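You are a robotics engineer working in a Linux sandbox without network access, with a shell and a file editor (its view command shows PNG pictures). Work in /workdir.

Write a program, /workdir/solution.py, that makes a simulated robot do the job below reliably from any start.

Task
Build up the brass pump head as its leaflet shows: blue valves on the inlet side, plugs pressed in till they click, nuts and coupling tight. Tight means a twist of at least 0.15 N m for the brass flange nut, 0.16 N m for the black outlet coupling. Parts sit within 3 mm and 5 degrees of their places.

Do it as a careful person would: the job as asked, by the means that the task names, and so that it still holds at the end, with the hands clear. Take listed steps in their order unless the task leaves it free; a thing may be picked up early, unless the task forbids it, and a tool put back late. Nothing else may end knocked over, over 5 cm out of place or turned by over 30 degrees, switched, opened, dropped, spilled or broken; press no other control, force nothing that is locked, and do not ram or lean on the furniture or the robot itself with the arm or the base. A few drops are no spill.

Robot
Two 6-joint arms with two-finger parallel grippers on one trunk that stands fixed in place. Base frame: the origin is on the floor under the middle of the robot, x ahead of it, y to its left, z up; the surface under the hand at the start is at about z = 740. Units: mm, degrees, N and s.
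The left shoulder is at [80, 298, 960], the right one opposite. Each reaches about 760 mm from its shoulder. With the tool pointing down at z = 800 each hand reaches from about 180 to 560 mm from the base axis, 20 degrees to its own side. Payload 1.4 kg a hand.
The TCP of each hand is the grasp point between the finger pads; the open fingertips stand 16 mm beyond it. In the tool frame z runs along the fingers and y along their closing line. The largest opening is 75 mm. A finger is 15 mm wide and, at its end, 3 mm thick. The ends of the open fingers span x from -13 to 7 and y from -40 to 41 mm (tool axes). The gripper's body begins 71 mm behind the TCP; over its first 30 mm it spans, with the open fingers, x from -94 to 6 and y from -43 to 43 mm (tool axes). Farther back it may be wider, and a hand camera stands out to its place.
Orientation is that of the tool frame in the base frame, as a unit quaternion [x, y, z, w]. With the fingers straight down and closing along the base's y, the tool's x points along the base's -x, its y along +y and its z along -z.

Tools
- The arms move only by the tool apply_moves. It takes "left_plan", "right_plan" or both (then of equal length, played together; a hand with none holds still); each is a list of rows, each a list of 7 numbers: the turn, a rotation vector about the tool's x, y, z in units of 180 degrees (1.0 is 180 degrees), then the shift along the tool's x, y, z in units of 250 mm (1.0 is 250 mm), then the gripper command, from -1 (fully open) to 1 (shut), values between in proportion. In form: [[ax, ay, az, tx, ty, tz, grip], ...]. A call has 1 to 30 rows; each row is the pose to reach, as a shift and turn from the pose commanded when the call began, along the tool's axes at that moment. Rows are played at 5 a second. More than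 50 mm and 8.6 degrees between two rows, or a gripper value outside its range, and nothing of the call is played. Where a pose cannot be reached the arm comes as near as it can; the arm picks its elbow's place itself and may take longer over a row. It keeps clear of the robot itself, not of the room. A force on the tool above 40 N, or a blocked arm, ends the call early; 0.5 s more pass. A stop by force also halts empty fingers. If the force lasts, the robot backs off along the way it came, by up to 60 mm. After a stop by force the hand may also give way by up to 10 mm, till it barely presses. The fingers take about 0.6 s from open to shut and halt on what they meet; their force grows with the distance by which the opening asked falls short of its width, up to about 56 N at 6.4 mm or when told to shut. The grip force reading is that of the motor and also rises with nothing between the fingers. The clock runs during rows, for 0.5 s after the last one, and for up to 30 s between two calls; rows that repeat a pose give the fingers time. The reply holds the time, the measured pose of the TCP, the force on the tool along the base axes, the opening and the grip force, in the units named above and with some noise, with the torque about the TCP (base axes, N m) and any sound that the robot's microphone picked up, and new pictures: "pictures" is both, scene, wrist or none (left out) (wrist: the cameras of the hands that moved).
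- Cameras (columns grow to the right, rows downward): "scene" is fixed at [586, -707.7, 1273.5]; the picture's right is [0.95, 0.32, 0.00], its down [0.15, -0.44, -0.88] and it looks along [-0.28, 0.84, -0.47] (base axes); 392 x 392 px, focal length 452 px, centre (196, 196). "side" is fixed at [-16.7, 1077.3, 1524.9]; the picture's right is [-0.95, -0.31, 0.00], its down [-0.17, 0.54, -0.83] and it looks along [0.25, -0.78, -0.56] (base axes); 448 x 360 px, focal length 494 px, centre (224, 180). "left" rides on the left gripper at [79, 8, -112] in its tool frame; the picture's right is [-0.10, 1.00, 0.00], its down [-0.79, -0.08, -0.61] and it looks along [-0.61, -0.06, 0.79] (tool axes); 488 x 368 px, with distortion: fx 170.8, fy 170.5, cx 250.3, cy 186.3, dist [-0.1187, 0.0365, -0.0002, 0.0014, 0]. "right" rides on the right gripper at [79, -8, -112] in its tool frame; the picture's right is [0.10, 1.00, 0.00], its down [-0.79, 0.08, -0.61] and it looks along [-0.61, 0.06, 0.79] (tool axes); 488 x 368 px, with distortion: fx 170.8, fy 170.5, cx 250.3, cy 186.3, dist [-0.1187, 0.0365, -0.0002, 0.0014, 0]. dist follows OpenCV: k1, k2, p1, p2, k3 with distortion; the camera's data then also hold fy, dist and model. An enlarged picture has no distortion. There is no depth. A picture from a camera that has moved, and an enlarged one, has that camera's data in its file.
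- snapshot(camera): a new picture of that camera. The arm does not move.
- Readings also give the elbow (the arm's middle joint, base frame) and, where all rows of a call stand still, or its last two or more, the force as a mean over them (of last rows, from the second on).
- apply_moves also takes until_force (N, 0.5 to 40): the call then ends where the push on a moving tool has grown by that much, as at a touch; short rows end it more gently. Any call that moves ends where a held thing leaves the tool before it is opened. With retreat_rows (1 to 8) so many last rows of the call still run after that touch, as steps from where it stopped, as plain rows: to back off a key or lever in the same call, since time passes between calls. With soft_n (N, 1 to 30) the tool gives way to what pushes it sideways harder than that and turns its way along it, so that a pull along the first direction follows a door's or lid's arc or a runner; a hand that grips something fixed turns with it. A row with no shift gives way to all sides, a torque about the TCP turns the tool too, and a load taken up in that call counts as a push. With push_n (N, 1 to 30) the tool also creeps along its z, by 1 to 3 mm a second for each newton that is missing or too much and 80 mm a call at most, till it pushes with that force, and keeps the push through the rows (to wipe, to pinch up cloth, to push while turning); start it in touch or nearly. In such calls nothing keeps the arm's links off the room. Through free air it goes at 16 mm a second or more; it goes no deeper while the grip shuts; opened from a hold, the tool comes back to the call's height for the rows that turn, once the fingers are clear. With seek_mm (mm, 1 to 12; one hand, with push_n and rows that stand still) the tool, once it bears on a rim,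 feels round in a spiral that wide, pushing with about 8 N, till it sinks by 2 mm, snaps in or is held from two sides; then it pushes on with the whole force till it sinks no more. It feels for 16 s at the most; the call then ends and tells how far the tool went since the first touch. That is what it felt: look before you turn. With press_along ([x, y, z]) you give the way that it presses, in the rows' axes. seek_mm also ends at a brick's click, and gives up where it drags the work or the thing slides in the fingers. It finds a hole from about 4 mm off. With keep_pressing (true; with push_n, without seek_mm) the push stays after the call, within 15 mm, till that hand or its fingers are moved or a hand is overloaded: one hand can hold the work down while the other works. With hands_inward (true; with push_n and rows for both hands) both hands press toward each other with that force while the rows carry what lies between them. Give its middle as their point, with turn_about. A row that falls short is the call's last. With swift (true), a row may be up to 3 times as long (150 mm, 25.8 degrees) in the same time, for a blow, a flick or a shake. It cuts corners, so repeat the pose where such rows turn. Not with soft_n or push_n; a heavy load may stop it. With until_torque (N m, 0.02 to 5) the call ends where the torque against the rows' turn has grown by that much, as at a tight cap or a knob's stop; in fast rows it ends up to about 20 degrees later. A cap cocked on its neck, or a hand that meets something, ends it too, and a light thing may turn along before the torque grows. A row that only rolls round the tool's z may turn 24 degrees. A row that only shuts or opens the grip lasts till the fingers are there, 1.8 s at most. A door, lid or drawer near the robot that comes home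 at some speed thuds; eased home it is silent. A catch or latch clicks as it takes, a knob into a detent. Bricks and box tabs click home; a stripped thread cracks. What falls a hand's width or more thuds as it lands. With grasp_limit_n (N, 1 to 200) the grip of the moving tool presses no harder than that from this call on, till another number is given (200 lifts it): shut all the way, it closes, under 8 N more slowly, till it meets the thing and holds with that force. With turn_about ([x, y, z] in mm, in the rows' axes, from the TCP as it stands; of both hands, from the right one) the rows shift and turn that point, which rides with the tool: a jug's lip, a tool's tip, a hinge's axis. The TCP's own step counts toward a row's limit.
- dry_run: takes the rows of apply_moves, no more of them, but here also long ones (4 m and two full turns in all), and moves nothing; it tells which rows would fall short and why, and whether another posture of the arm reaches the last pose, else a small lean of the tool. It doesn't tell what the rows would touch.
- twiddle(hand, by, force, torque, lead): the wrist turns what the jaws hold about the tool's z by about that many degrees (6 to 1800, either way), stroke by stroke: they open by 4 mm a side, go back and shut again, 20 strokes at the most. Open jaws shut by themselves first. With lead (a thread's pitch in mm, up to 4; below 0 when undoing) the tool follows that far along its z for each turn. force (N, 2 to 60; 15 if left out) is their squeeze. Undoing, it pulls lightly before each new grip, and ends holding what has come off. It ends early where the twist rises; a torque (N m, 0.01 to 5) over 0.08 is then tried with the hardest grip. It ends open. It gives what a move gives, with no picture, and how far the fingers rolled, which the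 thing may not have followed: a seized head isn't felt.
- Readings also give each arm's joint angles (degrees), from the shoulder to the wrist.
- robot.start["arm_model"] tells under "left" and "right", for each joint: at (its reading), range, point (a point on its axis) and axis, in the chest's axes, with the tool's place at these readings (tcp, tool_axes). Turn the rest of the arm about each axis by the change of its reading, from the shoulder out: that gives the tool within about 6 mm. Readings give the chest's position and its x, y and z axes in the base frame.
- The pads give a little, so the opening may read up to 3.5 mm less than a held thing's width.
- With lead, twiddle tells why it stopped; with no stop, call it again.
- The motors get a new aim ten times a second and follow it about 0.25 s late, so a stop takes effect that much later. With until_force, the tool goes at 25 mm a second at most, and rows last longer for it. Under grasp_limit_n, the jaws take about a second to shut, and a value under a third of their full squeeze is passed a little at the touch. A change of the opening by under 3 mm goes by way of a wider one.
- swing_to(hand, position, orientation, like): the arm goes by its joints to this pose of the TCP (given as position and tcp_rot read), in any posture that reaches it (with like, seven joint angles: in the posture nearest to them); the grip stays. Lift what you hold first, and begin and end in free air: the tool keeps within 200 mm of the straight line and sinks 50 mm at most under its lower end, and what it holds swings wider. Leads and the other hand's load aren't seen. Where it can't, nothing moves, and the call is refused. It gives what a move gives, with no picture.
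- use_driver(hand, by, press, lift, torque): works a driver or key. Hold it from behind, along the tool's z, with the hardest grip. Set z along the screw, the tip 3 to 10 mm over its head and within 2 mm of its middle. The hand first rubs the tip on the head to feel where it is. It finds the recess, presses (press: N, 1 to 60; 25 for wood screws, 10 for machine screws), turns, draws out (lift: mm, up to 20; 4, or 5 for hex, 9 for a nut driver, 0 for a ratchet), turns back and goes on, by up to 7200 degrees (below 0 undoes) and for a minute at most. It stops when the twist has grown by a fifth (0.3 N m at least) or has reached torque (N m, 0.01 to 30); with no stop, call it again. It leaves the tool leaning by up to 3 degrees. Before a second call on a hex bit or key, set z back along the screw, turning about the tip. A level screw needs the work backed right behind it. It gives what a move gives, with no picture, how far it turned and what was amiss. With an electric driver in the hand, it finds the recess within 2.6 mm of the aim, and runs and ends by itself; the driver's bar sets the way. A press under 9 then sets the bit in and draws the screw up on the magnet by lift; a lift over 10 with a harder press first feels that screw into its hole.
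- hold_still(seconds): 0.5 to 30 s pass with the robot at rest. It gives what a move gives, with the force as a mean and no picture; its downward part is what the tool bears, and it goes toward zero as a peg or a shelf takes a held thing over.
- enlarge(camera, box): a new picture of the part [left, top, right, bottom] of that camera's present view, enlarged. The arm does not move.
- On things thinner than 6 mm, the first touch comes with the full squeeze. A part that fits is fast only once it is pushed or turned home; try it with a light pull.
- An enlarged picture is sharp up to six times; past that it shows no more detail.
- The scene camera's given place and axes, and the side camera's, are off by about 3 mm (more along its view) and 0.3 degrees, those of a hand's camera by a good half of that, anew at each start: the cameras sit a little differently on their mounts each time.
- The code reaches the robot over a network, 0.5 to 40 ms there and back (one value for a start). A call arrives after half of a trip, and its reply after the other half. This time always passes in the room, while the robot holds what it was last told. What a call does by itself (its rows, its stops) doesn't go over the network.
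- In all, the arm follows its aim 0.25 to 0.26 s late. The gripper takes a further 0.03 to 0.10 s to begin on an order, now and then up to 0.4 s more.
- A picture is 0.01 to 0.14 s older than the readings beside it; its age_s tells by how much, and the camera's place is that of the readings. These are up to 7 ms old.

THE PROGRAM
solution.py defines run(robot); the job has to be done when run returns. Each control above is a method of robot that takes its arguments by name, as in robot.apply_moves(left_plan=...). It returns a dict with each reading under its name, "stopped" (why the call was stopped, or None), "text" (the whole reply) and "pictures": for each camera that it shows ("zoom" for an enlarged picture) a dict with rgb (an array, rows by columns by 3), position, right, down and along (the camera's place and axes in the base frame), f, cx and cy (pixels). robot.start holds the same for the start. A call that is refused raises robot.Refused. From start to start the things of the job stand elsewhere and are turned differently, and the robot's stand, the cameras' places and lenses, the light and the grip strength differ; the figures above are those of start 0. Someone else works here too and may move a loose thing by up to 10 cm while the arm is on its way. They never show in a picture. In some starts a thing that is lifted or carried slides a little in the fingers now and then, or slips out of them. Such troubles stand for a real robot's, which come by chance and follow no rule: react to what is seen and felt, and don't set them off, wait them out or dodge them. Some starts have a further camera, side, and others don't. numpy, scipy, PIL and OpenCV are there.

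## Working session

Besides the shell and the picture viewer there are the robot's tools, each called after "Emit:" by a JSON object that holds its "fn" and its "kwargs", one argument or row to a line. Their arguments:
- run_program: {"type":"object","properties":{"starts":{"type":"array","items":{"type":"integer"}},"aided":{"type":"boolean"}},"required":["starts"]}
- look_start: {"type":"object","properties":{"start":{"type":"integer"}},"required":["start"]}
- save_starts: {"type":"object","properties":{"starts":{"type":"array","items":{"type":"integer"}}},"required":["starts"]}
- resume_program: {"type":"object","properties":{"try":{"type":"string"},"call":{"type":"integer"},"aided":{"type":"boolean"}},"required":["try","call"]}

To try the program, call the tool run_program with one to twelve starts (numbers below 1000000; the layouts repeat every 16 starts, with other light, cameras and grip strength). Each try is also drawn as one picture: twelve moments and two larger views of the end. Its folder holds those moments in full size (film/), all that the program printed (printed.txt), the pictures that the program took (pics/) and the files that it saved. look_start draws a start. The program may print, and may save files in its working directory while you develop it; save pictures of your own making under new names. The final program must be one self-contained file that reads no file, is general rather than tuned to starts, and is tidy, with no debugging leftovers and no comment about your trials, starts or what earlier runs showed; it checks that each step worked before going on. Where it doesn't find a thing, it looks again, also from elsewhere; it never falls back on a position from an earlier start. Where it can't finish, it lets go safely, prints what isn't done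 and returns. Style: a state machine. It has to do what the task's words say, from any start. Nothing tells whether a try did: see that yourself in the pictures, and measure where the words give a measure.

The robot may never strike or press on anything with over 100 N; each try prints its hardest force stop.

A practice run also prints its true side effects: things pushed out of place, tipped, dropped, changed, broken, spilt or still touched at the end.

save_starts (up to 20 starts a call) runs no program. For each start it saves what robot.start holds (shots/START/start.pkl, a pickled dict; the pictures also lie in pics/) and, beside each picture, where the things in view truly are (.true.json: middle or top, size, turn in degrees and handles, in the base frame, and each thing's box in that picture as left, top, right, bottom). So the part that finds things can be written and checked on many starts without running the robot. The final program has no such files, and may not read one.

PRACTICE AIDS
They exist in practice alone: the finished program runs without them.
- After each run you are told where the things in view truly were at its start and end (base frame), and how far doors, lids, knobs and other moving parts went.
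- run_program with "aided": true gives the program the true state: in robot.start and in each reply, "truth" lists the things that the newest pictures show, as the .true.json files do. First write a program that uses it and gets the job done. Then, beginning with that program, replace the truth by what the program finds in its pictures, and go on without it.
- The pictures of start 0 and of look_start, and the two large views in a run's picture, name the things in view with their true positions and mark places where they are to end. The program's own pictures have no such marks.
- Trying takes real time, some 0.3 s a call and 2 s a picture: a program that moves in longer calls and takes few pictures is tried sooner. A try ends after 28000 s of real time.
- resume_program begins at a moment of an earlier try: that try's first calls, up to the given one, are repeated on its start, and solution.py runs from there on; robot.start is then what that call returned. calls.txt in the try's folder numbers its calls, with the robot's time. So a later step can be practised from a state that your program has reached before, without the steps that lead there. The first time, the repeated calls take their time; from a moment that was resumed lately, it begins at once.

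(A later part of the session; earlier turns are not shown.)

```bash
cd /workdir && for s in 48 49 51 55 56 57 58 60 61 63; do echo == $s; sed -n '/CHOOSE nut/,$p' runs/018_start$s/notes.txt | grep -E "stroke |CHOOSE|strokes" | awk '{ if ($3=="CHOOSE") printf "\n%s %s: ", $2,$4; else if ($3=="strokes") printf "(%s %s %s %s) ",$4,$5,$6,$7; else printf "%s%d ", ($5=="True"?"T":""), $6 }'; echo; done
```

```text
== 48

158s] nut: (right [10. 134. -46.]) 178 180 180 180 180 180 180 179 179 180 179 T180 
414s] coupling: (right [0. 115.04 -64.96]) 182 T14 T10 T9 175 T8 T7 T4 T9 T3 T5 T12 T8 T18 T7 T10 173 T4 T6 183 T13 T6 T13 
== 49

187s] nut: (left [30. 37.84 -82.16]) T59 T33 94 119 119 120 119 120 120 120 119 119 120 120 119 120 120 120 118 T54 
486s] coupling: (right [20. 84.74 -35.26]) T3 T11 T23 116 120 119 120 T2 T14 118 121 119 120 119 
== 51

164s] nut: (right [10. 138.69 -41.31]) T56 148 180 180 180 179 180 180 179 179 180 179 T156 
402s] coupling: (right [0. 107.18 -72.82]) 175 T9 T10 T6 T7 T6 T5 T8 T7 T3 T6 T6 T6 T6 T6 T8 T6 T4 T42 T9 T6 T7 T6 T6 T6 T6 T7 T8 
== 55

151s] nut: (left [30. 28.31 -91.69]) 119 120 120 119 120 119 (left [30. 28.31 -91.69]) 120 119 120 120 119 120 120 118 120 119 120 T119 
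460s] coupling: 
483s] coupling: (right [20. 72.46 -47.54]) 120 120 120 120 119 119 120 120 119 120 120 T99 
674s] : 
== 56

138s] nut: (left [10. 63.13 -116.87]) 159 180 179 180 180 179 180 179 181 179 180 179 T84 
385s] coupling: (left [50. 3.11 -56.89]) 55 60 59 59 59 59 59 60 59 60 60 59 59 59 59 60 59 T31 58 60 60 T30 59 
== 57

215s] nut: (left [0. 72.9 -107.1]) 135 T4 T3 T10 T5 T9 T11 T7 T6 T5 T8 T7 (left [0. 72.9 -107.1]) T8 T26 T11 T10 T5 T5 T7 T9 T7 T9 T9 T6 T9 149 T25 T9 145 T5 T8 
== 58

184s] nut: (left [10. 70.42 -109.58]) 153 180 179 179 179 180 179 179 179 179 179 179 T85 
426s] coupling: (right [20. 110.39 -69.61]) 173 180 180 179 180 T4 T3 172 T5 T4 185 T149 
661s] : 
== 60

272s] nut: (left [0. 68.67 -111.33]) 154 T17 T9 T6 T7 T7 T9 T8 T36 T10 T9 T47 T7 T10 T9 T6 155 T6 T30 T9 T8 T7 177 T12 167 T11 T10 T9 T10 139 T11 T8 
== 61

156s] nut: (right [0. 111.01 -68.99]) T5 T4 132 T4 T7 T8 T10 T12 136 T5 T6 T13 154 T4 T5 T3 T4 T10 T9 T4 137 T6 173 T12 T5 T3 157 T6 173 T5 T3 T6 
== 63

153s] nut: (right [0. 108.62 -71.38]) 145 178 179 180 179 179 T29 149 179 T3 176 T8 171 179 T11 168 T17 T6 T12 
440s] coupling: 
450s] coupling: 
465s] coupling: 
479s] coupling: 
494s] coupling: 
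509s] coupling: 
522s] coupling: 
537s] coupling: 
551s] coupling: 
566s] coupling: 
580s] coupling: 
```

```bash
cd /workdir && for s in 48 49 51 55 56 58 63; do echo == $s; grep -E "stroke |wrench|CHOOSE" runs/018_start$s/notes.txt | grep -B5 -E "CHOOSE( coupling|$)" | grep -vE "CHOOSE|^--" | tail -9 | cut -c1-120; done
```

```text
== 48
[228 404s]   stroke 12 True 180.33 [3.3 -2.8 -2.4] 21.00 [0.11 -0.04 0.29]
[231 407s]   wrench 3.00 20.80 [0.1 0.02 0.29] [-0.03 -0.24 -0.02 0.22 0.04 2.] 81.90 
[232 408s]   wrench 3.50 20.80 [0.05 0.01 0.28] [-0.04 -0.27 0.05 0.21 0.02 2.35] 82.90 
[233 410s]   wrench 4.00 20.80 [0.08 -0.05 0.31] [0.03 -0.27 0.05 0.2 0.1 2.36] 84.40 
[234 411s]   wrench 4.00 20.80 [0.04 -0.02 0.52] [-0.08 -0.28 0.09 0.41 -0.01 3.66] 84.60 
== 49
[271 440s]   stroke 17 False 120.29 [-1.3 -3.3 0.5] 18.20 [0.13 0.06 0.09]
[277 454s]   stroke 18 False 120.24 [-1.5 -2.1 1.4] 18.20 [0.08 0.07 0.1]
[283 469s]   stroke 19 False 118.95 [-0.9 -2.9 0.6] 18.20 [0.11 0.04 0.07]
[288 479s]   stroke 20 True 54.61 [0. -2.5 1.] 18.20 [0.14 0.05 0.46]
[291 482s]   wrench 3.00 17.90 [0.11 -0.11 0.52] [0.23 -0.21 -0.1 -0.16 1.43 2.76] -3.00 
== 51
[224 364s]   stroke 11 False 180.09 [-3.6 2.1 -2.1] 18.40 [0.03 -0.06 0.11]
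[230 380s]   stroke 12 False 179.91 [-3.7 2. -1.9] 18.40 [-0.1 0.14 0.04]
[237 396s]   stroke 13 True 156.60 [-2.7 0.6 -1.6] 18.50 [-0.03 0.04 0.02]
[239 398s]   wrench 3.00 18.10 [0.21 0.03 0.43] [0.01 -0.14 -0.18 0.35 0.22 2.67] 59.70 
[240 399s]   wrench 3.50 18.10 [0.17 0.04 0.55] [-0.01 -0.14 -0.21 0.44 0.23 3.23] 59.80 
== 55
[272 427s]   stroke 17 False 119.91 [1.7 -5.1 -0.2] 18.00 [0.11 0.09 0.11]
[278 440s]   stroke 18 False 120.18 [1.7 -5.4 1.9] 18.00 [0.07 0.12 0.08]
[285 453s]   stroke 19 True 119.61 [2.1 -5.2 -0.7] 18.20 [0.2 0.06 0.29]
[288 456s]   wrench 3.00 18.00 [-0.1 -0.33 0.54] [0.14 1.14 -2.8 2.44 0.65 2.75] 56.41 
[406 666s]   wrench 3.00 34.00 [0.02 -0.08 0.41] [0.01 0.18 -0.86 0.89 0.73 2.55] 33.40 
[407 668s]   wrench 3.50 34.00 [-0.12 0.08 0.41] [0.07 0.22 -0.91 0.94 0.57 2.62] 34.20 
[408 669s]   wrench 4.00 34.00 [-0.24 0.33 0.41] [0.04 0.28 -1.06 1.1 0.52 2.64] 35.50 
[409 670s]   wrench 4.00 34.00 [-0.17 0.34 0.4] [-0.03 0.35 -1.16 1.2 0.51 2.64] 36.80 
[410 671s]   wrench 4.50 34.00 [-0.19 0.22 0.52] [0.13 0.39 -1.29 1.45 0.82 3.67] 37.60 
== 56
[211 364s]   stroke 12 False 179.84 [0.1 0.4 -0.] 18.30 [0. -0.12 0.11]
[216 376s]   stroke 13 True 84.63 [8.1 -2.4 0.4] 18.30 [0.06 0.03 0.29]
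[219 379s]   wrench 3.00 18.00 [-0.05 0.05 0.37] [-0.03 -0.21 -0.1 -0.11 0.46 2.58] -4.40 
[220 381s]   wrench 3.50 18.00 [-0.01 0.12 0.4] [-0.08 -0.17 -0.1 -0.07 0.58 3.07] -4.30 
[221 382s]   wrench 4.00 18.00 [0. 0.11 0.49] [-0.08 -0.18 -0.1 -0.06 0.56 3.54] -4.20 
== 58
[252 419s]   stroke 13 True 85.87 [-6. -0.7 0.6] 18.20 [0.08 0.06 0.29]
[254 421s]   wrench 3.00 17.90 [0.15 -0.01 0.26] [-0.06 -0.14 -0.11 -0.14 0.28 1.74] -11.60 
[255 422s]   wrench 3.50 17.90 [0.2 -0.03 0.28] [-0.05 -0.16 -0.14 -0.01 0.27 2.13] -10.50 
[256 423s]   wrench 4.00 17.90 [0.04 -0.03 0.54] [-0.06 -0.16 -0.12 -0.07 0.44 3.52] -10.30 
[379 636s]   stroke 11 False 185.49 [0.5 -3.9 2.6] 35.00 [0.04 0.11 0.1]
[385 653s]   stroke 12 True 149.58 [2. -4. 0.5] 34.40 [0.06 -0.06 0.16]
[387 655s]   wrench 3.00 34.20 [0.1 0.05 0.4] [-0.06 0.27 -0.98 1.09 0.31 2.27] 63.50 
[388 656s]   wrench 3.50 34.20 [-0.09 0.4 0.42] [0.03 0.44 -1.34 1.37 0.29 2.69] 64.31 
[389 657s]   wrench 4.00 34.20 [0.03 0.25 0.63] [0.05 0.43 -1.28 1.53 0.42 3.84] 64.50 
== 63
[266 426s]   wrench 4.50 17.90 [0.01 0.2 0.29] [-0.11 0.32 -0.9 0.37 -0.08 2.43] -52.50 
[267 427s]   wrench 5.00 17.90 [0. 0.26 0.24] [-0.2 0.37 -0.95 0.41 -0.08 2.49] -50.50 
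[268 428s]   wrench 5.00 17.90 [0.01 0.1 0.42] [-0.15 0.32 -0.9 0.39 -0.05 2.88] -48.90 
[274 434s]   stroke 19 True 12.43 [0.4 2.3 0.2] 18.30 [-0.02 -0.13 0.26]
[276 436s]   wrench 3.00 17.90 [-0.04 -0.13 0.47] [-0.18 0.12 -0.56 0.03 -0.05 2.57] -48.60 
```

```bash
cd /workdir && sed -n '/CHOOSE coupling/,$p' runs/018_start63/notes.txt | head -24 | cut -c1-170; echo; grep -n -B8 -A12 "left the tool" runs/018_start51/notes.txt | cut -c1-200 | head -40; echo;  grep -n -B8 -A12 "left the tool" runs/018_start55/notes.txt | cut -c1-200| head -30; grep -B6 -A3 "didn't close" runs/018_start55/notes.txt | cut -c1-200
```

```text
[280 440s] CHOOSE coupling (0.0, -128.0)
[280 440s]   plan right 4.84 [-4. 52. 79. 31. -4. -19.] lean 20
[280 440s] APPROACH
[285 444s]   identify plug 0.45 [544.4 -339.4 750.] tilt 0 heading 0
[285 444s] MISHAP the coupling doesn't lie as it did
[285 444s] RECOVER
[286 448s] SEARCH
[290 450s]   identify coupling 0.61 [553.2 -335.6 764.9] tilt 0 heading 0
[290 450s] CHOOSE coupling (0.0, -128.0)
[290 450s]   plan right 4.78 [-3. 51. 79. 30. 1. -4.] lean 20
[290 450s] APPROACH
[298 455s] MISHAP the coupling doesn't lie as it did
[298 455s] RECOVER
[299 463s] SEARCH
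[303 465s]   identify coupling 0.60 [553.3 -335.6 764.9] tilt 0 heading 0
[303 465s] CHOOSE coupling (0.0, -128.0)
[303 465s]   plan right 4.77 [-3. 51. 79. 30. 1. -4.] lean 20
[303 465s] APPROACH
[311 469s] MISHAP the coupling doesn't lie as it did
[311 469s] RECOVER
[312 477s] SEARCH
[316 479s]   identify coupling 0.60 [552.9 -335.6 764.9] tilt 0 heading 0
[316 479s] CHOOSE coupling (0.0, -128.0)
[316 479s]   plan right 4.77 [-3. 51. 79. 30. 1. -4.] lean 20

10-[67 71s]   identify cover 0.84 [297.6 -67. 755.6] tilt 0 heading -1
11-[67 71s]   plan right 4.59 [51. 35. 112. 34. 1. -38.] lean 0
12-[67 71s] GRASP
13-[70 79s]   down [1.3 0.42 1.34]
14-[71 80s]   width 29.70
15-[73 82s]   held 0.22 [-0.1 -0.1 -0.2 -0. -0. 0.]
16-[73 82s]     slid 0.58 [1.9 3. -18.1 -2.2 12.7 -5.]
17-[73 82s] CARRY
18:[74 83s]    >> apply_moves stopped in row 1 (right hand): the held thing left the tool; the commanded pose is now the measured one
19:[75 84s] MISHAP the right arm was stopped: stopped in row 1 (right hand): the held thing left the tool; the commanded pose is now the measured one
20-[75 84s] RECOVER
21-[76 86s] SEARCH
22-[80 88s]   identify cover 0.83 [300.3 -66.7 755.6] tilt 1 heading 175
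23-[80 88s] CHOOSE cover (-27.0, 0)
24-[80 88s]   plan right 4.57 [50. 36. 111. 34. 1. -34.] lean 0
25-[80 88s] APPROACH
26-[84 91s]   identify cover 0.51 [151.8 63.5 756.4] tilt 2 heading 0
27-[85 91s]   identify cover 0.81 [300. -67. 755.4] tilt 0 heading 175
28-[85 91s]   plan right 4.55 [50. 36. 111. 34. 1. -34.] lean 0
29-[85 91s] GRASP
30-[88 99s]   down [0.96 -0.11 0.22]
31-[89 100s]   width 29.80

144-[298 470s]   identify coupling 0.59 [365.4 -202.1 765.2] tilt 0 heading 0
145-[298 470s]   plan right 4.79 [17. 23. 131. 7. -4. -17.] lean 20
146-[298 470s] GRASP
147-[299 475s]   down [1.8 -0.41 1.1]
148-[300 476s]   width 35.00
149-[302 478s]   held 0.18 [-0.4 0.5 -0.3 -0. 0.2 -0.]
150-[302 478s]     slid 0.20 [1.1 1.8 -2.2 0.1 0.8 -0.]
151-[302 478s] CARRY
152:[303 479s]    >> apply_moves stopped in row 2 (right hand): the held thing left the tool; the commanded pose is now the measured one
153:[304 480s] MISHAP the right arm was stopped: stopped in row 2 (right hand): the held thing left the tool; the commanded pose is now the measured one
154-[304 480s] RECOVER
155-[305 481s] SEARCH
156-[309 483s]   identify cover 0.52 [267.3 -271.1 743.6] tilt 1 heading 0
157-[310 483s]   identify coupling 0.70 [356.7 -177.7 764.9] tilt 0 heading 0
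158-[310 483s] CHOOSE coupling (0.0, -128.0)
159-[310 483s]   plan right 5.27 [22. 23. 131. 7. 3. 3.] lean 20
160-[310 483s] APPROACH
161-[314 489s]   identify coupling 0.59 [357.5 -178. 765.1] tilt 0 heading 0
162-[314 489s]   plan right 4.79 [22. 23. 130. 7. 3. 3.] lean 20
163-[314 489s] GRASP
164-[315 493s]   down [0.51 0.64 0.57]
165-[316 494s]   width 35.00
[187 269s]   stroke 4 False 119.71 [2. -4.6 -1.] 18.20 [0.13 0.13 0.09]
[191 277s]   start [2.3 1.5 -1.3] 18.20
[193 282s]   stroke 5 False 120.77 [2. -5.1 -1.5] 18.20 [0.14 0.2 0.09]
[197 288s]   seated 0.79 172 [-0.05 0.06 6.15]
[198 290s]   start [2.8 0.5 4.4] 18.20
[200 294s]   stroke 6 False 119.62 [1.5 -4.9 3.6] 18.00 [0.02 0.13 0.09]
[204 301s] MISHAP the fingers didn't close on the nut
[204 301s] RECOVER
[208 305s]   sight 0.70 290 [-0.83 1.01 -0.98]
[208 305s]   seated 0.75 164 [0.03 -0.1 5.75]
```

```bash
cd /workdir && for s in 48 57 60 62; do echo == $s;  grep -B5 "didn't get there" runs/018_start$s/notes.txt | cut -c1-330 | head -14; done
```

```text
== 48
[87 106s] APPROACH
[91 109s]   identify cover 0.69 [222.5 20.4 754.9] tilt 1 heading 170
[91 109s]   plan left 6.17 [-57. 25. 130. 11. 15. 42.] lean 20
[91 109s] GRASP
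[94 116s]    >> apply_moves left hand out of reach, approached as far as the arm can: row 4 (row 4: the arm would meet the robot's body; short by 8.0 mm and 0.0 degrees)
[95 116s] MISHAP the left arm didn't get there
== 57
[95 120s] APPROACH
[99 123s]   identify cover 0.74 [208.5 -83.4 751.3] tilt 5 heading 4
[99 123s]   plan left 7.13 [-67. 45. 92. 34. 13. 18.] lean 12
[99 123s] GRASP
[102 128s]    >> apply_moves left hand out of reach, approached as far as the arm can: row 2 (row 2: the arm would meet the robot's body; short by 4.0 mm and 1.0 degrees)
[103 128s] MISHAP the left arm didn't get there
--
[107 132s] APPROACH
[111 135s]   identify cover 0.75 [208.5 -83.5 751.5] tilt 5 heading 4
[111 135s]   plan left 8.58 [-67. 41. 99. 20. 16. 17.] lean 21
[111 135s] GRASP
[114 140s]    >> apply_moves left hand out of reach, approached as far as the arm can: row 2 (row 2: the arm would meet the robot's body; short by 3.0 mm and 1.0 degrees)
[115 141s] MISHAP the left arm didn't get there
== 60
[125 176s]   identify cover 0.74 [205.3 -108. 743.7] tilt 0 heading 15
[125 176s]   plan None
[125 176s]   plan right 6.93 [27. 21. 157. -4. -24. 102.] lean 24
[125 176s] GRASP
[128 185s]    >> apply_moves right hand out of reach, approached as far as the arm can: row 1 (row 1: the arm would meet the robot's body; short by 4.0 mm and 2.0 degrees)
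[129 186s] MISHAP the right arm didn't get there
== 62
[136 190s] APPROACH
[140 193s]   identify cover 0.73 [185.3 112.8 744.4] tilt 0 heading 162
[140 193s]   plan left 16.84 [-29. 16. 151. 15. 14. -100.] lean 14
[140 193s] GRASP
[144 204s]    >> apply_moves left hand out of reach, approached as far as the arm can: row 3 (row 3: the arm would meet the robot's body; short by 6.0 mm and 0.0 degrees)
[145 204s] MISHAP the left arm didn't get there
--
[149 212s] APPROACH
[153 214s]   identify cover 0.74 [185.5 112.8 744.4] tilt 0 heading 162
[153 214s]   plan left 21.56 [-29. 16. 151. 15. 14. -100.] lean 14
[153 214s] GRASP
[157 226s]    >> apply_moves left hand out of reach, approached as far as the arm can: row 5 (row 5: the arm would meet the robot's body; short by 9.0 mm and 2.0 degrees)
[158 226s] MISHAP the left arm didn't get there
--
```

```bash
cd /workdir && cat /tmp/a1.py; cat /tmp/a5.py; ./py /tmp/a1.py 018_start55 189 206; ./py tools/show.py 018_start63 283 290 4 400 && cp view/a.png view/d1.png
```

```text
from dev import *
import sys
run=sys.argv[1]; a,b=int(sys.argv[2]),int(sys.argv[3])
st,LOG,FITS,files=getrun(run)
for L in LOG[a-1:b]:
    r=L['rep']
    if L['name'] in('apply_moves','swing_to'):
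        side='left' if 'left_plan' in L['kw'] or L['kw'].get('hand')=='left' else 'right'
        print(L['n'],L['name'],side,len(L['kw'].get(side+'_plan',[])),np.array(r[side+'_position']),np.array(r[side+'_joint angles']),'F',np.array(r[side+'_wrist_force']),'T',np.array(r[side+'_ft_torque']),r[side+'_width'],r['stopped'] or '', r.get('heard',''))
    else: print(L['n'],L['name'])
from dev import *
run='017_start47'
st,LOG,FITS,files=getrun(run); j=getjob(run,125); arm=j.arms[1]
cmd={}
for L in LOG[:135]:
    r=L['rep']
    if L['name']=='swing_to': s=L['kw']['hand']; cmd[s]=Pose(L['kw']['position'],Rotation.from_quat(L['kw']['orientation']).as_matrix())
    if L['name']=='apply_moves':
        s='left' if 'left_plan' in L['kw'] else 'right'
        if s not in cmd: continue
        R=np.array(L['kw'][s+'_plan']); P=cmd[s].twisted(np.c_[R[:,3:6]*250,R[:,:3]*np.pi]); A=arm.chain.joints(P); cmd[s]=P[-1]
        if L['n']>=126:
            print(L['n'],r['right_position'],r['right_joint angles'],r['right_width'])
            for w in (0,75):
                h=hand_balls(w); g=STAND.gaps(P@h[:,:3],h[:,3]); print('  ',w,g.min(1).round())
            if L['n']==126:
                for i in range(14,len(A)): print('      ',i+1,P[i].p,np.degrees(A[i]).round())
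189 apply_moves left 1 [527.4   6.7 849.5] [ 27.7  58.9   0.   47.6  55.1  63.1 -56.4] F [-4.4  2.4 -0.5] T [-0.06 -0.02 -0.04] 39.2  
190 apply_moves left 19 [525.3  -6.6 850.3] [ 37.5  60.1   0.   45.1  57.6 117.4  67.4] F [-9.8 10.  -1.4] T [-0.07 -0.02 -0.06] 39.2  
191 apply_moves left 1 [524.8  -5.  849. ] [ 37.5  60.1   0.   45.4  57.8 117.7  67.8] F [-10.8  11.5  -0.4] T [-0.02 -0.09  0.04] 18.2  
192 apply_moves left 9 [523.6   1.6 850.1] [33.1 46.3  0.  73.2 26.7 93.7  9.9] F [ 3.3 -2.9  8.3] T [0.01 0.02 0.09] 18.2  
193 apply_moves left 9 [527.2   6.8 847.8] [ 27.7  58.5   0.   48.9  54.   63.2 -56. ] F [-10.9   4.4  -0.6] T [0.14 0.2  0.09] 18.2  
194 apply_moves left 1 [527.4   6.5 848.7] [ 27.7  58.7   0.   48.2  54.5  63.1 -56.6] F [ 3.1 -1.3  1.5] T [ 0.1  -0.01 -0.02] 18.2  
195 apply_moves left 1 [527.1   6.1 848.7] [ 27.7  58.7   0.   48.3  54.5  63.1 -56.6] F [0.8 0.5 0.2] T [ 0.05  0.04 -0.02] 39.2  
196 apply_moves left 19 [525.5  -8.1 850.4] [ 37.6  60.1   0.   45.2  57.1 117.2  66.7] F [-7.2  6.3 -0.9] T [-0.13  0.02 -0.05] 39.2  
197 enlarge
198 apply_moves left 1 [525.   -5.6 853.7] [ 37.6  60.1   0.   44.4  58.5 117.6  67.1] F [ 4.2 -4.4  3.3] T [0.11 0.07 0.04] 18.2  
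199 apply_moves left 9 [523.4   1.5 854.5] [33.1 45.6  0.  73.6 26.5 93.7  9.6] F [ 4.3 -3.   7.2] T [0.06 0.09 0.12] 18.0  
200 apply_moves left 9 [526.8   7.1 852.3] [ 27.6  57.4   0.   50.1  53.2  63.1 -55.5] F [-9.3  3.4  1.2] T [0.02 0.13 0.09] 18.0  
201 apply_moves left 1 [526.8   7.  852.9] [ 27.6  57.5   0.   49.8  53.6  62.8 -56.5] F [-9.8  4.2 -0.4] T [ 0.   -0.05 -0.06] 18.0  
202 apply_moves left 1 [528.7   6.1 855.9] [ 27.6  57.6   0.   49.1  53.8  62.8 -56.5] F [ 3.9 -2.1  1.9] T [ 0.04  0.06 -0.05] 39.0  
203 apply_moves left 19 [524.3  -7.2 849.8] [ 37.6  59.7   0.   46.   56.9 117.1  67.1] F [-9.4  9.3 -1.6] T [-0.05  0.01 -0.06] 39.0  
204 apply_moves left 1 [526.2  -7.4 854.7] [ 37.5  59.6   0.   45.1  57.6 117.3  67.7] F [-8.5  7.8 -1.3] T [-0.1  -0.01  0.01] 25.0  
205 apply_moves left 1 [524.6  -5.7 854.3] [ 37.5  59.7   0.   45.1  58.1 117.5  67.5] F [-9.1  6.6 -0.3] T [-0.02  0.01  0.08] 36.0  
206 apply_moves left 5 [526.1  -5.6 889.8] [ 37.4  60.5   0.   35.6  66.5 117.5  67.5] F [-10.6   7.9  -2.6] T [-0.02 -0.04  0.01] 36.0  
```

```bash
cd /workdir && cat src/c_vision.py src/f_parts.py
```

```text
# ----------------------------------------------------------------------------------------------
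# Seeing: colours are sorted into stuffs, and shapes are fitted first to those, then to edges
# ----------------------------------------------------------------------------------------------


def above(value, limit, softness):
    return 0.5 + 0.5 * np.tanh((value - limit) / softness)


def camera_pose(picture):
    return Pose(picture["position"], turn(rotvec(np.c_[picture["right"], picture["down"], picture["along"]])))


def picture_box(lens, points, least=0.0):
    """The box in a camera's plain picture round points given in its frame; None if it shows none."""
    points = points[unit(points)[:, 2] > 0.45]
    if not len(points):
        return None
    flat = points[:, :2] / points[:, 2:]
    k1, k2 = lens.get("dist", (0, 0))[:2]
    square = (flat ** 2).sum(1, keepdims=True)
    pixels = flat * (1 + k1 * square + k2 * square ** 2) * lens["f"] + (lens["cx"], lens["cy"])
    middle, half = (pixels.max(0) + pixels.min(0)) / 2, np.maximum(np.ptp(pixels, axis=0), least) / 2
    low, high = np.maximum(middle - half, 0), np.minimum(middle + half, lens["rgb"].shape[1::-1])
    return np.r_[low, high].tolist() if (high - low > 10).all() else None


class View:
    """An undistorted picture; pose is where its camera is believed to be, doubt the covariance."""

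    def __init__(self, picture, pose=None, doubt=spread(3, 0.3)):
        self.pose, self.doubt = camera_pose(picture) if pose is None else pose, doubt
        self.f, self.centre = picture["f"], np.array([picture["cx"], picture["cy"]]) - 0.5
        self.rgb = np.asarray(picture["rgb"], np.float32)
        self.size = np.array(self.rgb.shape[1::-1])
        self.tone = np.log(cv2.GaussianBlur(self.rgb, (0, 0), 0.7) + 60)
        self.hidden, self.screens = np.zeros(self.rgb.shape[:2], np.uint8), []
        self.stuff = self._sort_colours()

    def _sort_colours(self):
        """How well each pixel suits each stuff, with the green mat as the white balance."""
        r, g, b = np.moveaxis(np.log(cv2.GaussianBlur(self.rgb, (0, 0), 1.0) + 8), 2, 0)
        green, warm = g - (r + b) / 2, (r - b) / 2
        on_mat = (abs(green - 0.13) < 0.04) & (abs(warm) < 0.11)
        mat_green, mat_light = 0.13, math.log(110)
        if on_mat.mean() > 0.03:
            mat_green, mat_light = np.median(green[on_mat]), np.median(g[on_mat])
            warm = warm - np.median(warm[on_mat])
        greenish = above(green, mat_green * 0.55, 0.02)
        cool, hot = above(-warm, 0.085, 0.03), above(warm, 0.11, 0.04)
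        blue, red = above(-warm, 0.25, 0.05), above(-green, 0.14, 0.05) * hot
        yellow = above(green, 0.1 * warm, 0.03)
        paint = above(green, 0.65 * warm, 0.03) * above(warm, 0.35, 0.05) * above(g, mat_light + 0.1, 0.1)
        plate, grey = cool * (1 - blue) * above(green, -0.025, 0.02), (1 - greenish) * (1 - hot)
        return np.dstack([greenish * (1 - cool) * (1 - hot), plate, hot * yellow * (1 - paint), red, blue,
                          grey * (1 - plate) * (1 - blue) * above(mat_light - g, -0.6, 0.15),
                          grey * above(warm, -0.12, 0.03), hot * (1 - yellow) * (1 - red),
                          np.zeros_like(g)]).astype(np.float32)

    def expect(self, place, covariance):
        """Where a thing should be in the camera's frame, with the camera's doubt added to its own."""
        pose = self.pose.inv @ place
        return pose, covariance + pose.inv.adjoint @ self.doubt @ pose.inv.adjoint.T

    def pixels(self, points):
        """Pixels of points given in the camera's frame."""
        return points[..., :2] / np.maximum(points[..., 2:], 1.0) * self.f + self.centre

    def rays(self, pixels):
        flat = (pixels - self.centre) / self.f
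        return unit(np.concatenate([flat, np.ones_like(flat[..., :1])], -1))

    def on_level(self, pixels, z):
        """The points at height z that these pixels show."""
        rays = self.rays(np.asarray(pixels, float)) @ self.pose.R.T
        return self.pose.p + rays * (z - self.pose.p[2]) / np.minimum(rays[..., 2:], -1e-3)

    def hide(self, corners, margin=3.0):
        """Leaves out what a convex body (in the camera's frame) covers."""
        hull = cv2.convexHull(np.clip(self.pixels(corners), -8000, 8000).astype(np.int32))
        cv2.fillConvexPoly(self.hidden, hull, 1)
        width = round(2 * margin * self.f / max(corners[:, 2].max(), 100.0))
        cv2.polylines(self.hidden, [hull], True, 1, max(1, width))

    def unscreened(self, points):
        """Which points (in the camera's frame) lie behind none of the shapes put up as screens."""
        free = np.ones(len(points), bool)
        for shape, place in self.screens:
            camera = place.inv @ self.pose
            free &= shape.cast(camera.p, unit(points) @ camera.R.T)[0] > norm(points, axis=1) - 0.8
        return free

    def index(self, pixels, border=0):
        """Row and column of pixels, and whether the picture shows them."""
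        at = np.rint(pixels).astype(int)
        inside = ((at >= border) & (at < self.size - border)).all(-1)
        at = np.clip(at, 0, self.size - 1)
        return at[..., 1], at[..., 0], inside & (self.hidden[at[..., 1], at[..., 0]] == 0)


@dataclass
class Fit:
    """A shape's pose in a camera's frame, what the picture told of it, and how well it suits."""
    pose: Pose
    information: np.ndarray
    pull: np.ndarray
    support: float
    count: int


def probes(view, shape, pose, count=700, rim=6.0):
    """Points on a shape and just outside its outline, with the stuff that each should show."""
    eye = pose.inv.p
    ahead = unit(shape.middle - eye)
    across = np.linalg.svd(ahead[None])[2][1:]
    to_corners = shape.corners - eye
    flat = np.clip(to_corners @ across.T / np.maximum(to_corners @ ahead, 1.0)[:, None], -1.5, 1.5)
    depth = norm(shape.middle - eye)
    middle, size, angle = cv2.minAreaRect(flat.astype(np.float32))
    size = np.array(size) + 2 * rim / depth
    step = math.sqrt(size.prod() / count)
    grid = np.stack(np.meshgrid(*(np.linspace(-s / 2, s / 2, round(s / step)) for s in size)), -1)
    rays = unit(ahead + (grid.reshape(-1, 2) @ turn(Z * angle * DEG)[:2, :2].T + middle) @ across)
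    distance, stuff = shape.cast(eye, rays)
    return eye + rays * np.where(np.isfinite(distance), distance, depth)[:, None], stuff


def colour_scores(view, pose, twists, points, stuff):
    """For each twist of the pose, how well the probes show their stuffs, from -1 to 1."""
    moved = points @ (pose.R @ turn(twists[:, 3:])).transpose(0, 2, 1) + (pose @ twists[:, :3])[:, None]
    row, column, shown = view.index(view.pixels(moved))
    outside = stuff == MAT
    main = np.bincount(stuff[~outside], minlength=ANY)[:ANY].argmax()
    suits = np.where(outside, view.stuff[row, column, MAT] - view.stuff[row, column, main],
                     2 * view.stuff[row, column, stuff] - 1) * shown
    inside = ~outside & (stuff != ANY)
    return suits @ (0.6 * inside / max(inside.sum(), 1) + 0.4 * outside / max(outside.sum(), 1))


def fit_colours(view, shape, pose, covariance, rounds=7, samples=160):
    """Searches round a pose for the one whose colours suit best; gives it with its score."""
    random = np.random.default_rng(0)
    scale = np.linalg.cholesky(covariance)
    mean, root, best = np.zeros(6), np.eye(6), np.zeros(6)
    for k in range(rounds):
        if k in (0, rounds // 2):
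            points, stuff = probes(view, shape, pose.twisted(scale @ mean))
        tries = np.r_[[best, mean], mean + random.standard_normal((samples * (1 if k else 3), 6)) @ root.T]
        scores = colour_scores(view, pose, tries @ scale.T, points, stuff)
        order = np.argsort(0.002 * (tries ** 2).sum(1) - scores)
        elite = tries[order[:samples // 8]]
        best, mean = elite[0], elite.mean(0)
        root = np.linalg.cholesky(1.2 * np.cov(elite.T) + 0.1 * root @ root.T)
    return pose.twisted(scale @ mean), scores[order[0]]


def visible_edges(view, shape, pose):
    """Edge points that the picture should show, their normals in it, and the stuff on each side."""
    eye = pose.inv.p
    step = max(4 * norm(shape.middle - eye) / view.f, shape.radius / 55)
    points, tangents = shape.edges(eye, min(step, shape.radius / 8))
    seen = pose @ points
    keep = view.index(view.pixels(seen), 4)[2] & (seen[:, 2] > 20) & view.unscreened(seen)
    keep[keep] = shape.cast(eye, unit(points[keep] - eye))[0] > norm(points[keep] - eye, axis=1) - 0.8
    points, tangents = points[keep], tangents[keep]
    pixels = view.pixels(pose @ points)
    along = unit(view.pixels(pose @ (points + 0.1 * tangents)) - pixels)
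    normals = np.c_[-along[:, 1], along[:, 0]]
    aside = normals * np.maximum(2.0, 0.8 * view.f / seen[keep, 2:])
    sides = [shape.cast(eye, view.rays(pixels + s * aside) @ pose.R)[1] for s in (-1, 1)]
    return points, pixels, normals, sides


def edge_candidates(view, pixels, normals, sides, reach, most=4):
    """Offsets along each normal at which the picture has a likely edge, and their weights."""
    offsets = np.arange(-reach - 1, reach + 1.1, 0.5)
    line = pixels[:, None] + normals[:, None] * offsets[:, None]
    along = np.c_[normals[:, 1], -normals[:, 0]][:, None]
    tone = sum(cv2.remap(view.tone, (line + along * t).astype(np.float32), None, cv2.INTER_CUBIC,
                         borderMode=cv2.BORDER_REPLICATE) for t in (-1.5, 0, 1.5)) / 3
    slope = np.gradient(tone, 0.5, axis=1)
    grey = slope.mean(2, keepdims=True)
    strength = norm(grey + 2 * (slope - grey), axis=2)
    before, here, after = strength[:, :-2], strength[:, 1:-1], strength[:, 2:]
    place = offsets[1:-1] + 0.25 * (after - before) / np.maximum(2 * here - before - after, 1e-6)
    near, far = (view.index(line[:, 1:-1] + normals[:, None] * s)[:2] for s in (-2.5, 2.5))
    a, b = sides[0][:, None], sides[1][:, None]
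    change = view.stuff[(*near, a)] - view.stuff[(*far, a)] + view.stuff[(*far, b)] - view.stuff[(*near, b)]
    suits = np.where(a == b, 0.6, 0.15 + np.clip(change, 0, 0.85))
    weight = ((here > before) & (here >= after)) * suits * here ** 2 / (here ** 2 + 0.06 ** 2)
    top = np.argsort(-weight, axis=1)[:, :most]
    return np.clip(np.take_along_axis(place, top, 1), -99, 99), np.take_along_axis(weight, top, 1)


def fit_edges(view, shape, start, prior, covariance, widths=((5, 3, 2, 1.5), (1.5, 1, 1))):
    """Draws a shape's edges onto the picture's, from the pose start and held by a prior.

    The shape may swell a little as a seventh unknown, so that its size isn't taken for distance.
    """
    pose, stiffness = start, np.eye(7) / 0.15 ** 2
    stiffness[:6, :6] = np.linalg.inv(covariance)
    for stage in widths:
        points, pixels, normals, sides = visible_edges(view, shape, pose)
        if len(points) < 12:
            return Fit(start, np.zeros((6, 6)), np.zeros(6), 0.0, 0)
        places, weights = edge_candidates(view, pixels, normals, sides, 2.5 * stage[0])
        seen = pose @ points
        push = np.c_[normals, -(normals * seen[:, :2]).sum(1) / seen[:, 2]] * view.f / seen[:, 2:] @ pose.R
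        jacobian = np.c_[push, np.cross(points, push), (push * (points - shape.middle)).sum(1) / shape.radius]
        step, back = np.zeros(7), np.r_[pose.twist_to(prior), 0]
        for width in np.repeat(stage, 3):
            likely = weights * np.exp(-0.5 * ((places - (jacobian @ step)[:, None]) / width) ** 2)
            total = likely.sum(1)
            target = (likely * places).sum(1) / (total + 1e-9)
            trust = total / (total + 0.15)
            weighted = jacobian.T * trust * min(1.0, 100 / len(points)) / width
            information = weighted @ jacobian
            step = np.linalg.solve(information + stiffness, weighted @ target + stiffness @ back)
        pose = pose.twisted(step[:6])
    information -= np.outer(information[6], information[6]) / (information[6, 6] + stiffness[6, 6])
    pull = weighted @ (target - jacobian @ step)
    return Fit(pose, information[:6, :6], pull[:6], trust.mean(), len(points))


def fit_shape(view, shape, prior, covariance):
    """Fits edges both from the prior and from where the colours suit, and gives the better fit."""
    starts = (prior, fit_colours(view, shape, prior, covariance)[0])
    return max((fit_edges(view, shape, start, prior, covariance) for start in starts), key=lambda fit: fit.support)
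# ----------------------------------------------------------------------------------------------
# The parts, the leaflet's steps, and telling one part from another
# ----------------------------------------------------------------------------------------------


@dataclass(eq=False)
class Kind:
    name: str
    shape: Shape
    stuffs: tuple    # what it mostly looks like
    width: float     # between the pads
    tip: float       # the fingertips stay this far above its base
    sides: int       # from how many directions it can be gripped
    rim: float       # height of its base over the mat where it meets the head,
    entered: float   # where it is safely in,
    seat: float      # and where it is home
    places: list
    weight: float = 0.0
    twist: float = 0.0    # N m at which it is tight, if it is screwed on
    pitch: float = 0.0

    @property
    def widest(self):
        return np.ptp(self.shape.corners[:, 0])

    def load(self, held):
        """Balls round the part where the hand holds it."""
        radius = math.hypot(self.widest, self.shape.height) / 2
        reach = Y * max(self.shape.corners[:, 1].max() - radius, 0)
        return ball_row(held @ (self.shape.middle - reach), held @ (self.shape.middle + reach),
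                        1 + round(2 * reach[1] / radius), radius)


ROUND = 24
BLUE_VALVES = Kind("blue valve", BLUE_VALVE, (BLUE,), 14, 17, ROUND, 56, 43, 34, PORTS[:3])
RED_VALVES = Kind("red valve", RED_VALVE, (RED,), 14, 17, ROUND, 56, 43, 34, PORTS[3:])
PLUGS = Kind("plug", PLUG, (STEEL,), 28, 11, ROUND, 56, 52, 48, PORTS, 0.6)
COVERS = Kind("cover", COVER, (STEEL, PLATE), 30, 0, 2, 88.5, 74, 68, [(-ROW_X, 0), (ROW_X, 0)], 3.3)
NUTS = Kind("nut", NUT, (BRASS,), 19, 4.5, 6, 88.5, 84, 76, STUDS, 0.2, 0.15, 1.25)
JETTERS = Kind("jetter", JETTER, (BRASS,), 16, 16, ROUND, 75.3, 66, 58, [OUTLET])
COUPLINGS = Kind("coupling", COUPLING, (STEEL,), 36, 12, ROUND, 75.3, 68, 61.5, [OUTLET], 0.5, 0.16, 1.5)
KINDS = [BLUE_VALVES, RED_VALVES, PLUGS, COVERS, NUTS, JETTERS, COUPLINGS]    # in the leaflet's order


@dataclass(eq=False)
class Part:
    kind: Kind
    pose: Pose
    score: float = 1.0

    @property
    def middle(self):
        return self.pose @ self.kind.shape.middle

    @property
    def upright(self):
        return self.pose.up[2] > 0.95

    @property
    def lying(self):
        return abs(self.pose.up[2]) < 0.5 and self.kind is not COVERS

    @property
    def heading(self):
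        axis = self.pose.up if self.lying else self.pose.R[:, 0]
        return math.atan2(axis[1], axis[0])

    def doubt(self, shift, angle):
        """Covariance of a part at rest whose place is unsure by shift and whose heading by angle."""
        pivot = Pose(self.middle) @ spin(Z, self.heading)
        if self.kind is COVERS:
            return spread_about(self.pose, pivot, [shift, shift, 1.5], [0.7, 0.7 + self.pose.tilt / (4 * DEG), angle])
        if self.lying:
            return spread_about(self.pose, pivot, [shift, shift, 1], [10, 4, angle])
        return spread([shift, shift, 0.3], [0.1, 0.1, angle if self.kind is NUTS else 1])


def resting_parts(kind, point, heading):
    """The ways in which a part may rest at a point, each with a handicap for being less usual."""
    if kind is COVERS:
        for height, axis, tilt in ((16, X, 0), (4, X, 0), (12, Y, -30), (12, Y, 30), (13, X, -5), (13, X, 5)):
            place = Pose([*point[:2], MAT_Z + height]) @ spin(Z, heading) @ spin(axis, tilt * DEG)
            yield Part(kind, place @ Pose(-kind.shape.middle)), 0.005 * (tilt != 0)
        return
    for yaw, tilt, handicap in [(0, 0, 0), (0, 180, 0.05)] + [(yaw, 90, 0.04) for yaw in range(0, 360, 60)]:
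        pose = Pose(point) @ spin(Z, yaw * DEG) @ spin(Y, tilt * DEG) @ Pose(-kind.shape.middle)
        yield Part(kind, pose.shifted(Z * (MAT_Z - (pose @ kind.shape.corners)[:, 2].min()))), handicap


def match(view, part, shift, angle):
    """The part moved onto its picture and scored by colours and edges, and how unlikely that move is."""
    shape, prior, covariance = part.kind.shape, view.pose.inv @ part.pose, part.doubt(shift, angle)
    fit = fit_edges(view, shape, fit_colours(view, shape, prior, covariance, 5, 80)[0], prior, covariance)
    colours = colour_scores(view, fit.pose, np.zeros((1, 6)), *probes(view, shape, fit.pose))[0]
    move = prior.twist_to(fit.pose)
    return (Part(part.kind, view.pose @ fit.pose, (colours + fit.support) / 2 * (fit.count >= 40)),
            move @ np.linalg.solve(covariance, move))


def identify(view, point, heading, kinds):
    """The part that best explains what a picture shows at a point."""
    rated = []
    for kind in kinds:
        for guess, handicap in resting_parts(kind, point, heading):
            part, surprise = match(view, guess, 6, 5 if kind is COVERS else 25)
            rated.append((part.score - handicap - 0.008 * surprise * (kind is COVERS), part))
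    return max(rated, key=lambda pair: pair[0])[1]
```

View /workdir/view/d1.png

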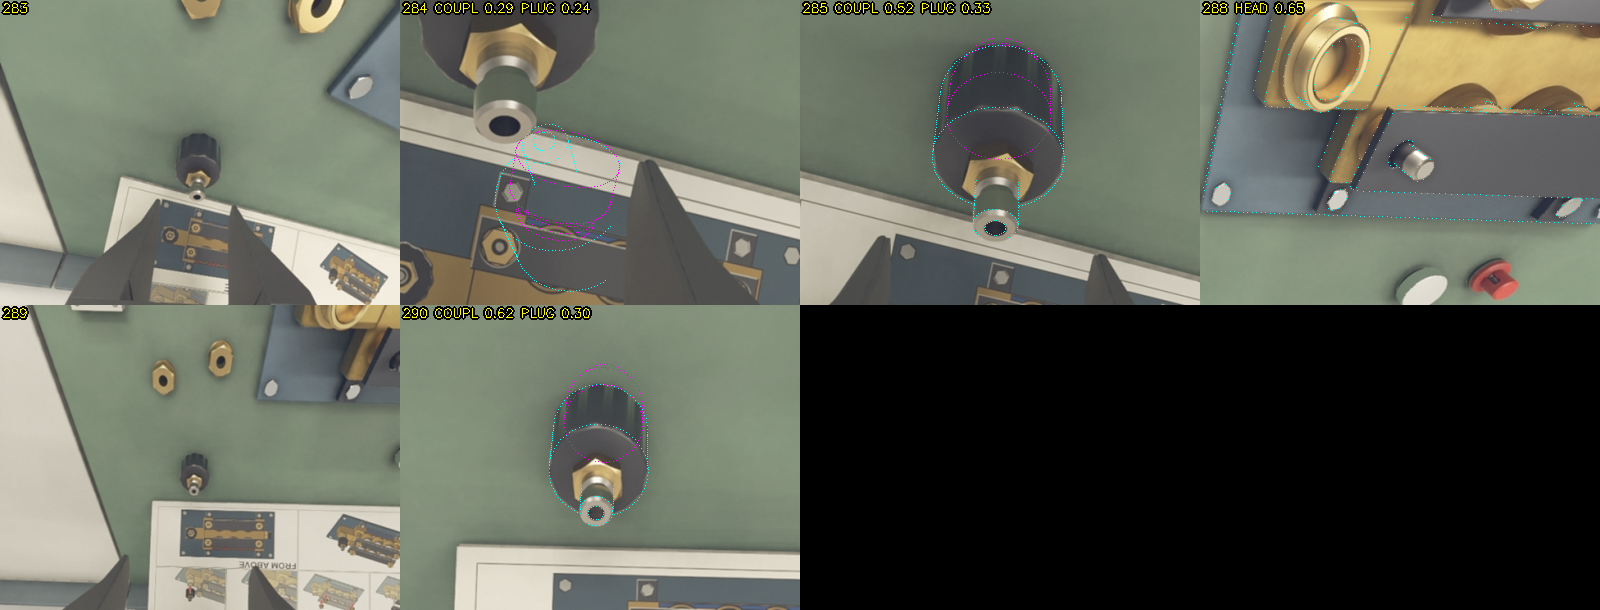

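```bash
cd /workdir && cat tools/dev.py; sed -n '150,196p' src/b_shapes.py
```

```text
import sys,glob,os,time
sys.path.insert(0,'/workdir/tools')
from io_ import *
for _f in sorted(glob.glob('/workdir/src/[a-y]_*.py')): exec(compile(open(_f).read(),_f,'exec'))
def draw(view,items,im=None,scale=1):
    im=view.rgb.astype(np.uint8).copy() if im is None else im
    if scale!=1: im=cv2.resize(im,None,fx=scale,fy=scale,interpolation=cv2.INTER_CUBIC)
    for shape,pose,col in items:
        pts,pix,n,s=visible_edges(view,shape,pose)
        for p,nn in zip(pix,n):
            t=np.array([nn[1],-nn[0]])*.7
            a=((p-t+.5)*scale-.5)*16;b=((p+t+.5)*scale-.5)*16
            cv2.line(im,(int(a[0]),int(a[1])),(int(b[0]),int(b[1])),col,1,cv2.LINE_AA,4)
    return im
def label(im,t,y=12):
    cv2.putText(im,t,(2,y),0,.42,(0,0,0),3);cv2.putText(im,t,(2,y),0,.42,(255,255,0),1); return im
PAL=np.array([[0,110,0],[70,110,160],[220,170,0],[255,0,0],[0,0,255],[0,0,0],[200,200,200],[150,70,30],[0,0,0]],np.float32)
def stuffim(view):
    s=view.stuff.copy(); s[...,STEEL]-=s[...,BLACK]*.7
    im=np.clip(s@PAL,0,255); im[view.hidden>0]=im[view.hidden>0]*.5+[60,0,60]; return im.astype(np.uint8)
def twdeg(t): return np.r_[t[:3],np.degrees(t[3:])]
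def oldrun(d):
    """pictures of exp runs matched with their log entries"""
    st,LOG=pickle.load(open(d+'/log.pkl','rb')); fs=sorted(glob.glob(d+'/pics/*zoom.png')); out=[]; last=st; hist=[]
    for l in LOG:
        if 'left_position' in l['rep']: last=l['rep']; hist.append(l)
        if l['name']=='enlarge': out.append(dict(file=fs[len(out)],cam=l['kw']['camera'],rep=last,move=hist[-1] if hist else None))
    return st,out
def getrun(name):
    """log of a run, and a dict: call number -> picture file"""
    d=glob.glob('/workdir/runs/'+name+'*')[0] if not os.path.isdir('/workdir/runs/'+name) else '/workdir/runs/'+name
    st,LOG,FITS=pickle.load(open(d+'/log.pkl','rb')); fs=sorted(glob.glob(d+'/pics/*zoom.png'),key=lambda f:int(os.path.basename(f).split('_')[0]))
    Zs=[l['n'] for l in LOG if l['name']=='enlarge']
    return st,LOG,FITS,dict(zip(Zs,fs[len(fs)-len(Zs):]))
def truth(s):
    T=json.load(open(glob.glob(f'/workdir/shots/{s%16}/pics/*scene.true.json')[0])); return T if isinstance(T,list) else T['things']
def note(*a): pass

class Fake:
    class Refused(Exception): pass
    def __init__(s,st): s.start=dict(st,pictures={c:dict(p,rgb=np.zeros(p['rgb'],np.uint8)) for c,p in st['pictures'].items()})
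def getjob(name,call=None):
    """a Job restored from the snapshot at (or last before) a call"""
    if 'Job' not in globals(): exec(compile(open('/workdir/src/z_main.py').read(),'/workdir/src/z_main.py','exec'),globals())
    st,SN=pickle.load(open('/workdir/runs/'+name+'/snaps.pkl','rb')); S=SN[min(SN) if call is None else max(k for k in SN if k<=call)]
    j=Job(Fake(st)); b=j.bench=Bench(Pose(*S['head'])); b.parts=[Part(KINDS[k],Pose(p,R),s) for k,p,R,s in S['parts']]
    b.clear=np.unpackbits(S['clear']).reshape(b.clear.shape)>0; b._chart(); left=[(KINDS[k],p) for k,p in S['steps']]
    if len(left)>10 or call:
        for s in j.steps[:[(s.kind,s.place) for s in j.steps].index(left[0])]: b.build_in(s.kind,s.place)
    j.steps=[Step(*s) for s in left]; j.arm=j.arms[S['arm']]
    for a,d in zip(j.arms,S['arms']):
        a.q,a.aim,a.opening,a.width=d['q'],d['aim'],d['opening'],d['width']; c=a.calibration; c.state,c.covariance,c.seen_at=d['state'],d['cov'],d['seen']
    return j
exec(compile(open('/workdir/src/z_main.py').read(),'/workdir/src/z_main.py','exec'))
np.set_printoptions(precision=2,suppress=True,linewidth=200)
def getview(r,n,w=75):
    st,LOG,FITS,F=getrun(r); l=LOG[n-1]; v=View(dict(l['rep']['pictures']['zoom'],rgb=np.array(Image.open(F[n]).convert('RGB'))),Pose(*l['cam'][:2]),l['cam'][2])
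    m=Pose((79,8 if l['kw']['camera']=='left' else -8,-112),turn(rotvec(np.array([[-.1,1,0],[-.79,-.08,-.61],[-.61,-.06,.79]] if l['kw']['camera']=='left' else [[.1,1,0],[-.79,.08,-.61],[-.61,.06,.79]]).T)))
    for g in gripper_pieces(w): v.hide(m.inv@g,2.)
    v.mount=m
    return v
def mapim(j):
    b=j.bench; im=np.zeros(b.clear.shape+(3,),np.uint8); im[b.clear]=(0,110,0); im[b.to_low<0]=(150,150,150); im[b.to_tall<0]=(200,60,60)
    for sh,p in b.things()[1:]:
        for s in sh.solids: cv2.polylines(im,[cv2.convexHull(np.rint((b.head.inv@p@s.corners-GRID[0,0])[:,:2]/CELL).astype(np.int32))],True,(255,255,0))
    return np.ascontiguousarray(im[::-1])
     box(BRASS, -47.1, 47.1, -91.5, 91.5, 10.5, 32.2, lines="tb"),
     box(BRASS, -16.5, 16.5, -144.5, -91.5, 10.5, 38.5, lines="tb"),
     box(ANY, -13, 13, 91.5, 116, 7.5, 36, lines=""),
     Round(BRASS, 38.5, 52.1, 15, at=OUTLET, lines="ts"),
     Round(BRASS, 52.1, 75.3, 11.8, at=OUTLET, lines="ts", holes=[(*OUTLET, 8.2)])]
    + [box(ANY, x - 3, x + 3, -64, 64, 12, 34, lines="") for x in (-45, 45)]
    + [Round(BRASS, 32.2, 47, 20.5, 17.4, at=at, lines="") for at in PORTS]
    + [Round(BRASS, 47, 55.3, 16.4, at=at, lines="ts", holes=[(*at, 11.4)]) for at in PORTS]
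    + [Round(BRASS, 32.2, 48.1, 9.9, at=at, lines="ts") for at in STUDS]
    + [Round(STEEL, 48.1, 88.3, 3.75, at=at, lines="ts") for at in STUDS]
    + [box(BLACK, x - 11, x + 11, y - 8, y + 8, 7.5, 17, lines="") for x in (-56, 56) for y in (-75, 75)]
    + [Round(STEEL, 17, 20.75, 5.6, at=(x, y), lines="t") for x in (-59, 59) for y in (-75, 75)]
    + [Round(STEEL, 7.5, 12.3, 5.6, at=(x, y), lines="t") for x in (-61, 61) for y in (-149, 111)])


def valve_shape(colour):
    return Shape([Round(ANY, 0, 2.6, 11, lines=""), Round(BLACK, 2.6, 4.9, 11, lines="tb"),
                  Round(ANY, 4.9, 6.2, 11, lines=""), Round(colour, 6.2, 10, 11),
                  Round(colour, 10, 29.3, 7, lines="ts")])


BLUE_VALVE, RED_VALVE = valve_shape(BLUE), valve_shape(RED)
PLUG = Shape([Round(ANY, 0, 2.4, 11, lines="b"), Round(BLACK, 2.4, 4.7, 11, lines="tb"),
              Round(ANY, 4.7, 8, 11, lines=""), Round(ANY, 8, 19, 14, lines="bs"),
              Round(STEEL, 19, 19.6, 14, lines="t")])
NUT = Shape([Round(BRASS, 0.2, 1.8, 11.5, lines="tb"), Prism(BRASS, 1.8, 12.5, ring(6) * 11, lines="s"),
             Round(BRASS, 12.5, 14, 9.5, lines="t", holes=[(0, 0, 4.2)])])
JETTER = Shape([Round(BRASS, 0, 4, 4.5, 7.9, lines="b"), Round(ANY, 4, 7, 7.9, lines=""),
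                Round(BRASS, 7, 8.8, 7.9, lines="t"), Round(BRASS, 8.8, 13, 6.3, lines=""),
                Round(BRASS, 13, 25, 7.9, lines="ts"),
                Round(BRASS, 25, 26, 7.9, 6.7, lines="", holes=[(0, 0, 3.2)])])
COUPLING = Shape([Round(BLACK, 0, 26, 18.2), Round(BRASS, 26, 33, 8, lines=""),
                  Round(STEEL, 33, 49, 5.8, lines="ts"),
                  Round(STEEL, 49, 50, 5.8, 5, lines="", holes=[(0, 0, 2.7)])])
COVER = Shape([box(BLACK, -15, 15, -90, 90, 0, 8, holes=[(0, y, 5) for y in (-STUD_Y, STUD_Y)])])

# One finger in the tool's frame as two convex pieces; y counts outwards from its pad.
TIP = 16.0
FINGER = [np.array([(x, y, z) for z, x0, x1, thick in levels for x in (x0, x1) for y in (0, thick)], float)
          for levels in ([(TIP, -7, 7, 3), (-14, -36, 7, 8)],
                         [(-14, -36, 7, 8), (-55, -85, 8, 22), (-72, -96, 8, 24)])]
PALM = np.array([(x, y, z) for x in (-96, 8) for y in (-46, 46) for z in (-62, -200)], float)


def gripper_pieces(width):
    """Corners of the gripper's convex pieces in the tool's frame."""
    return [(piece + Y * width / 2) * [1, side, 1] for piece in FINGER for side in (-1, 1)] + [PALM]
```

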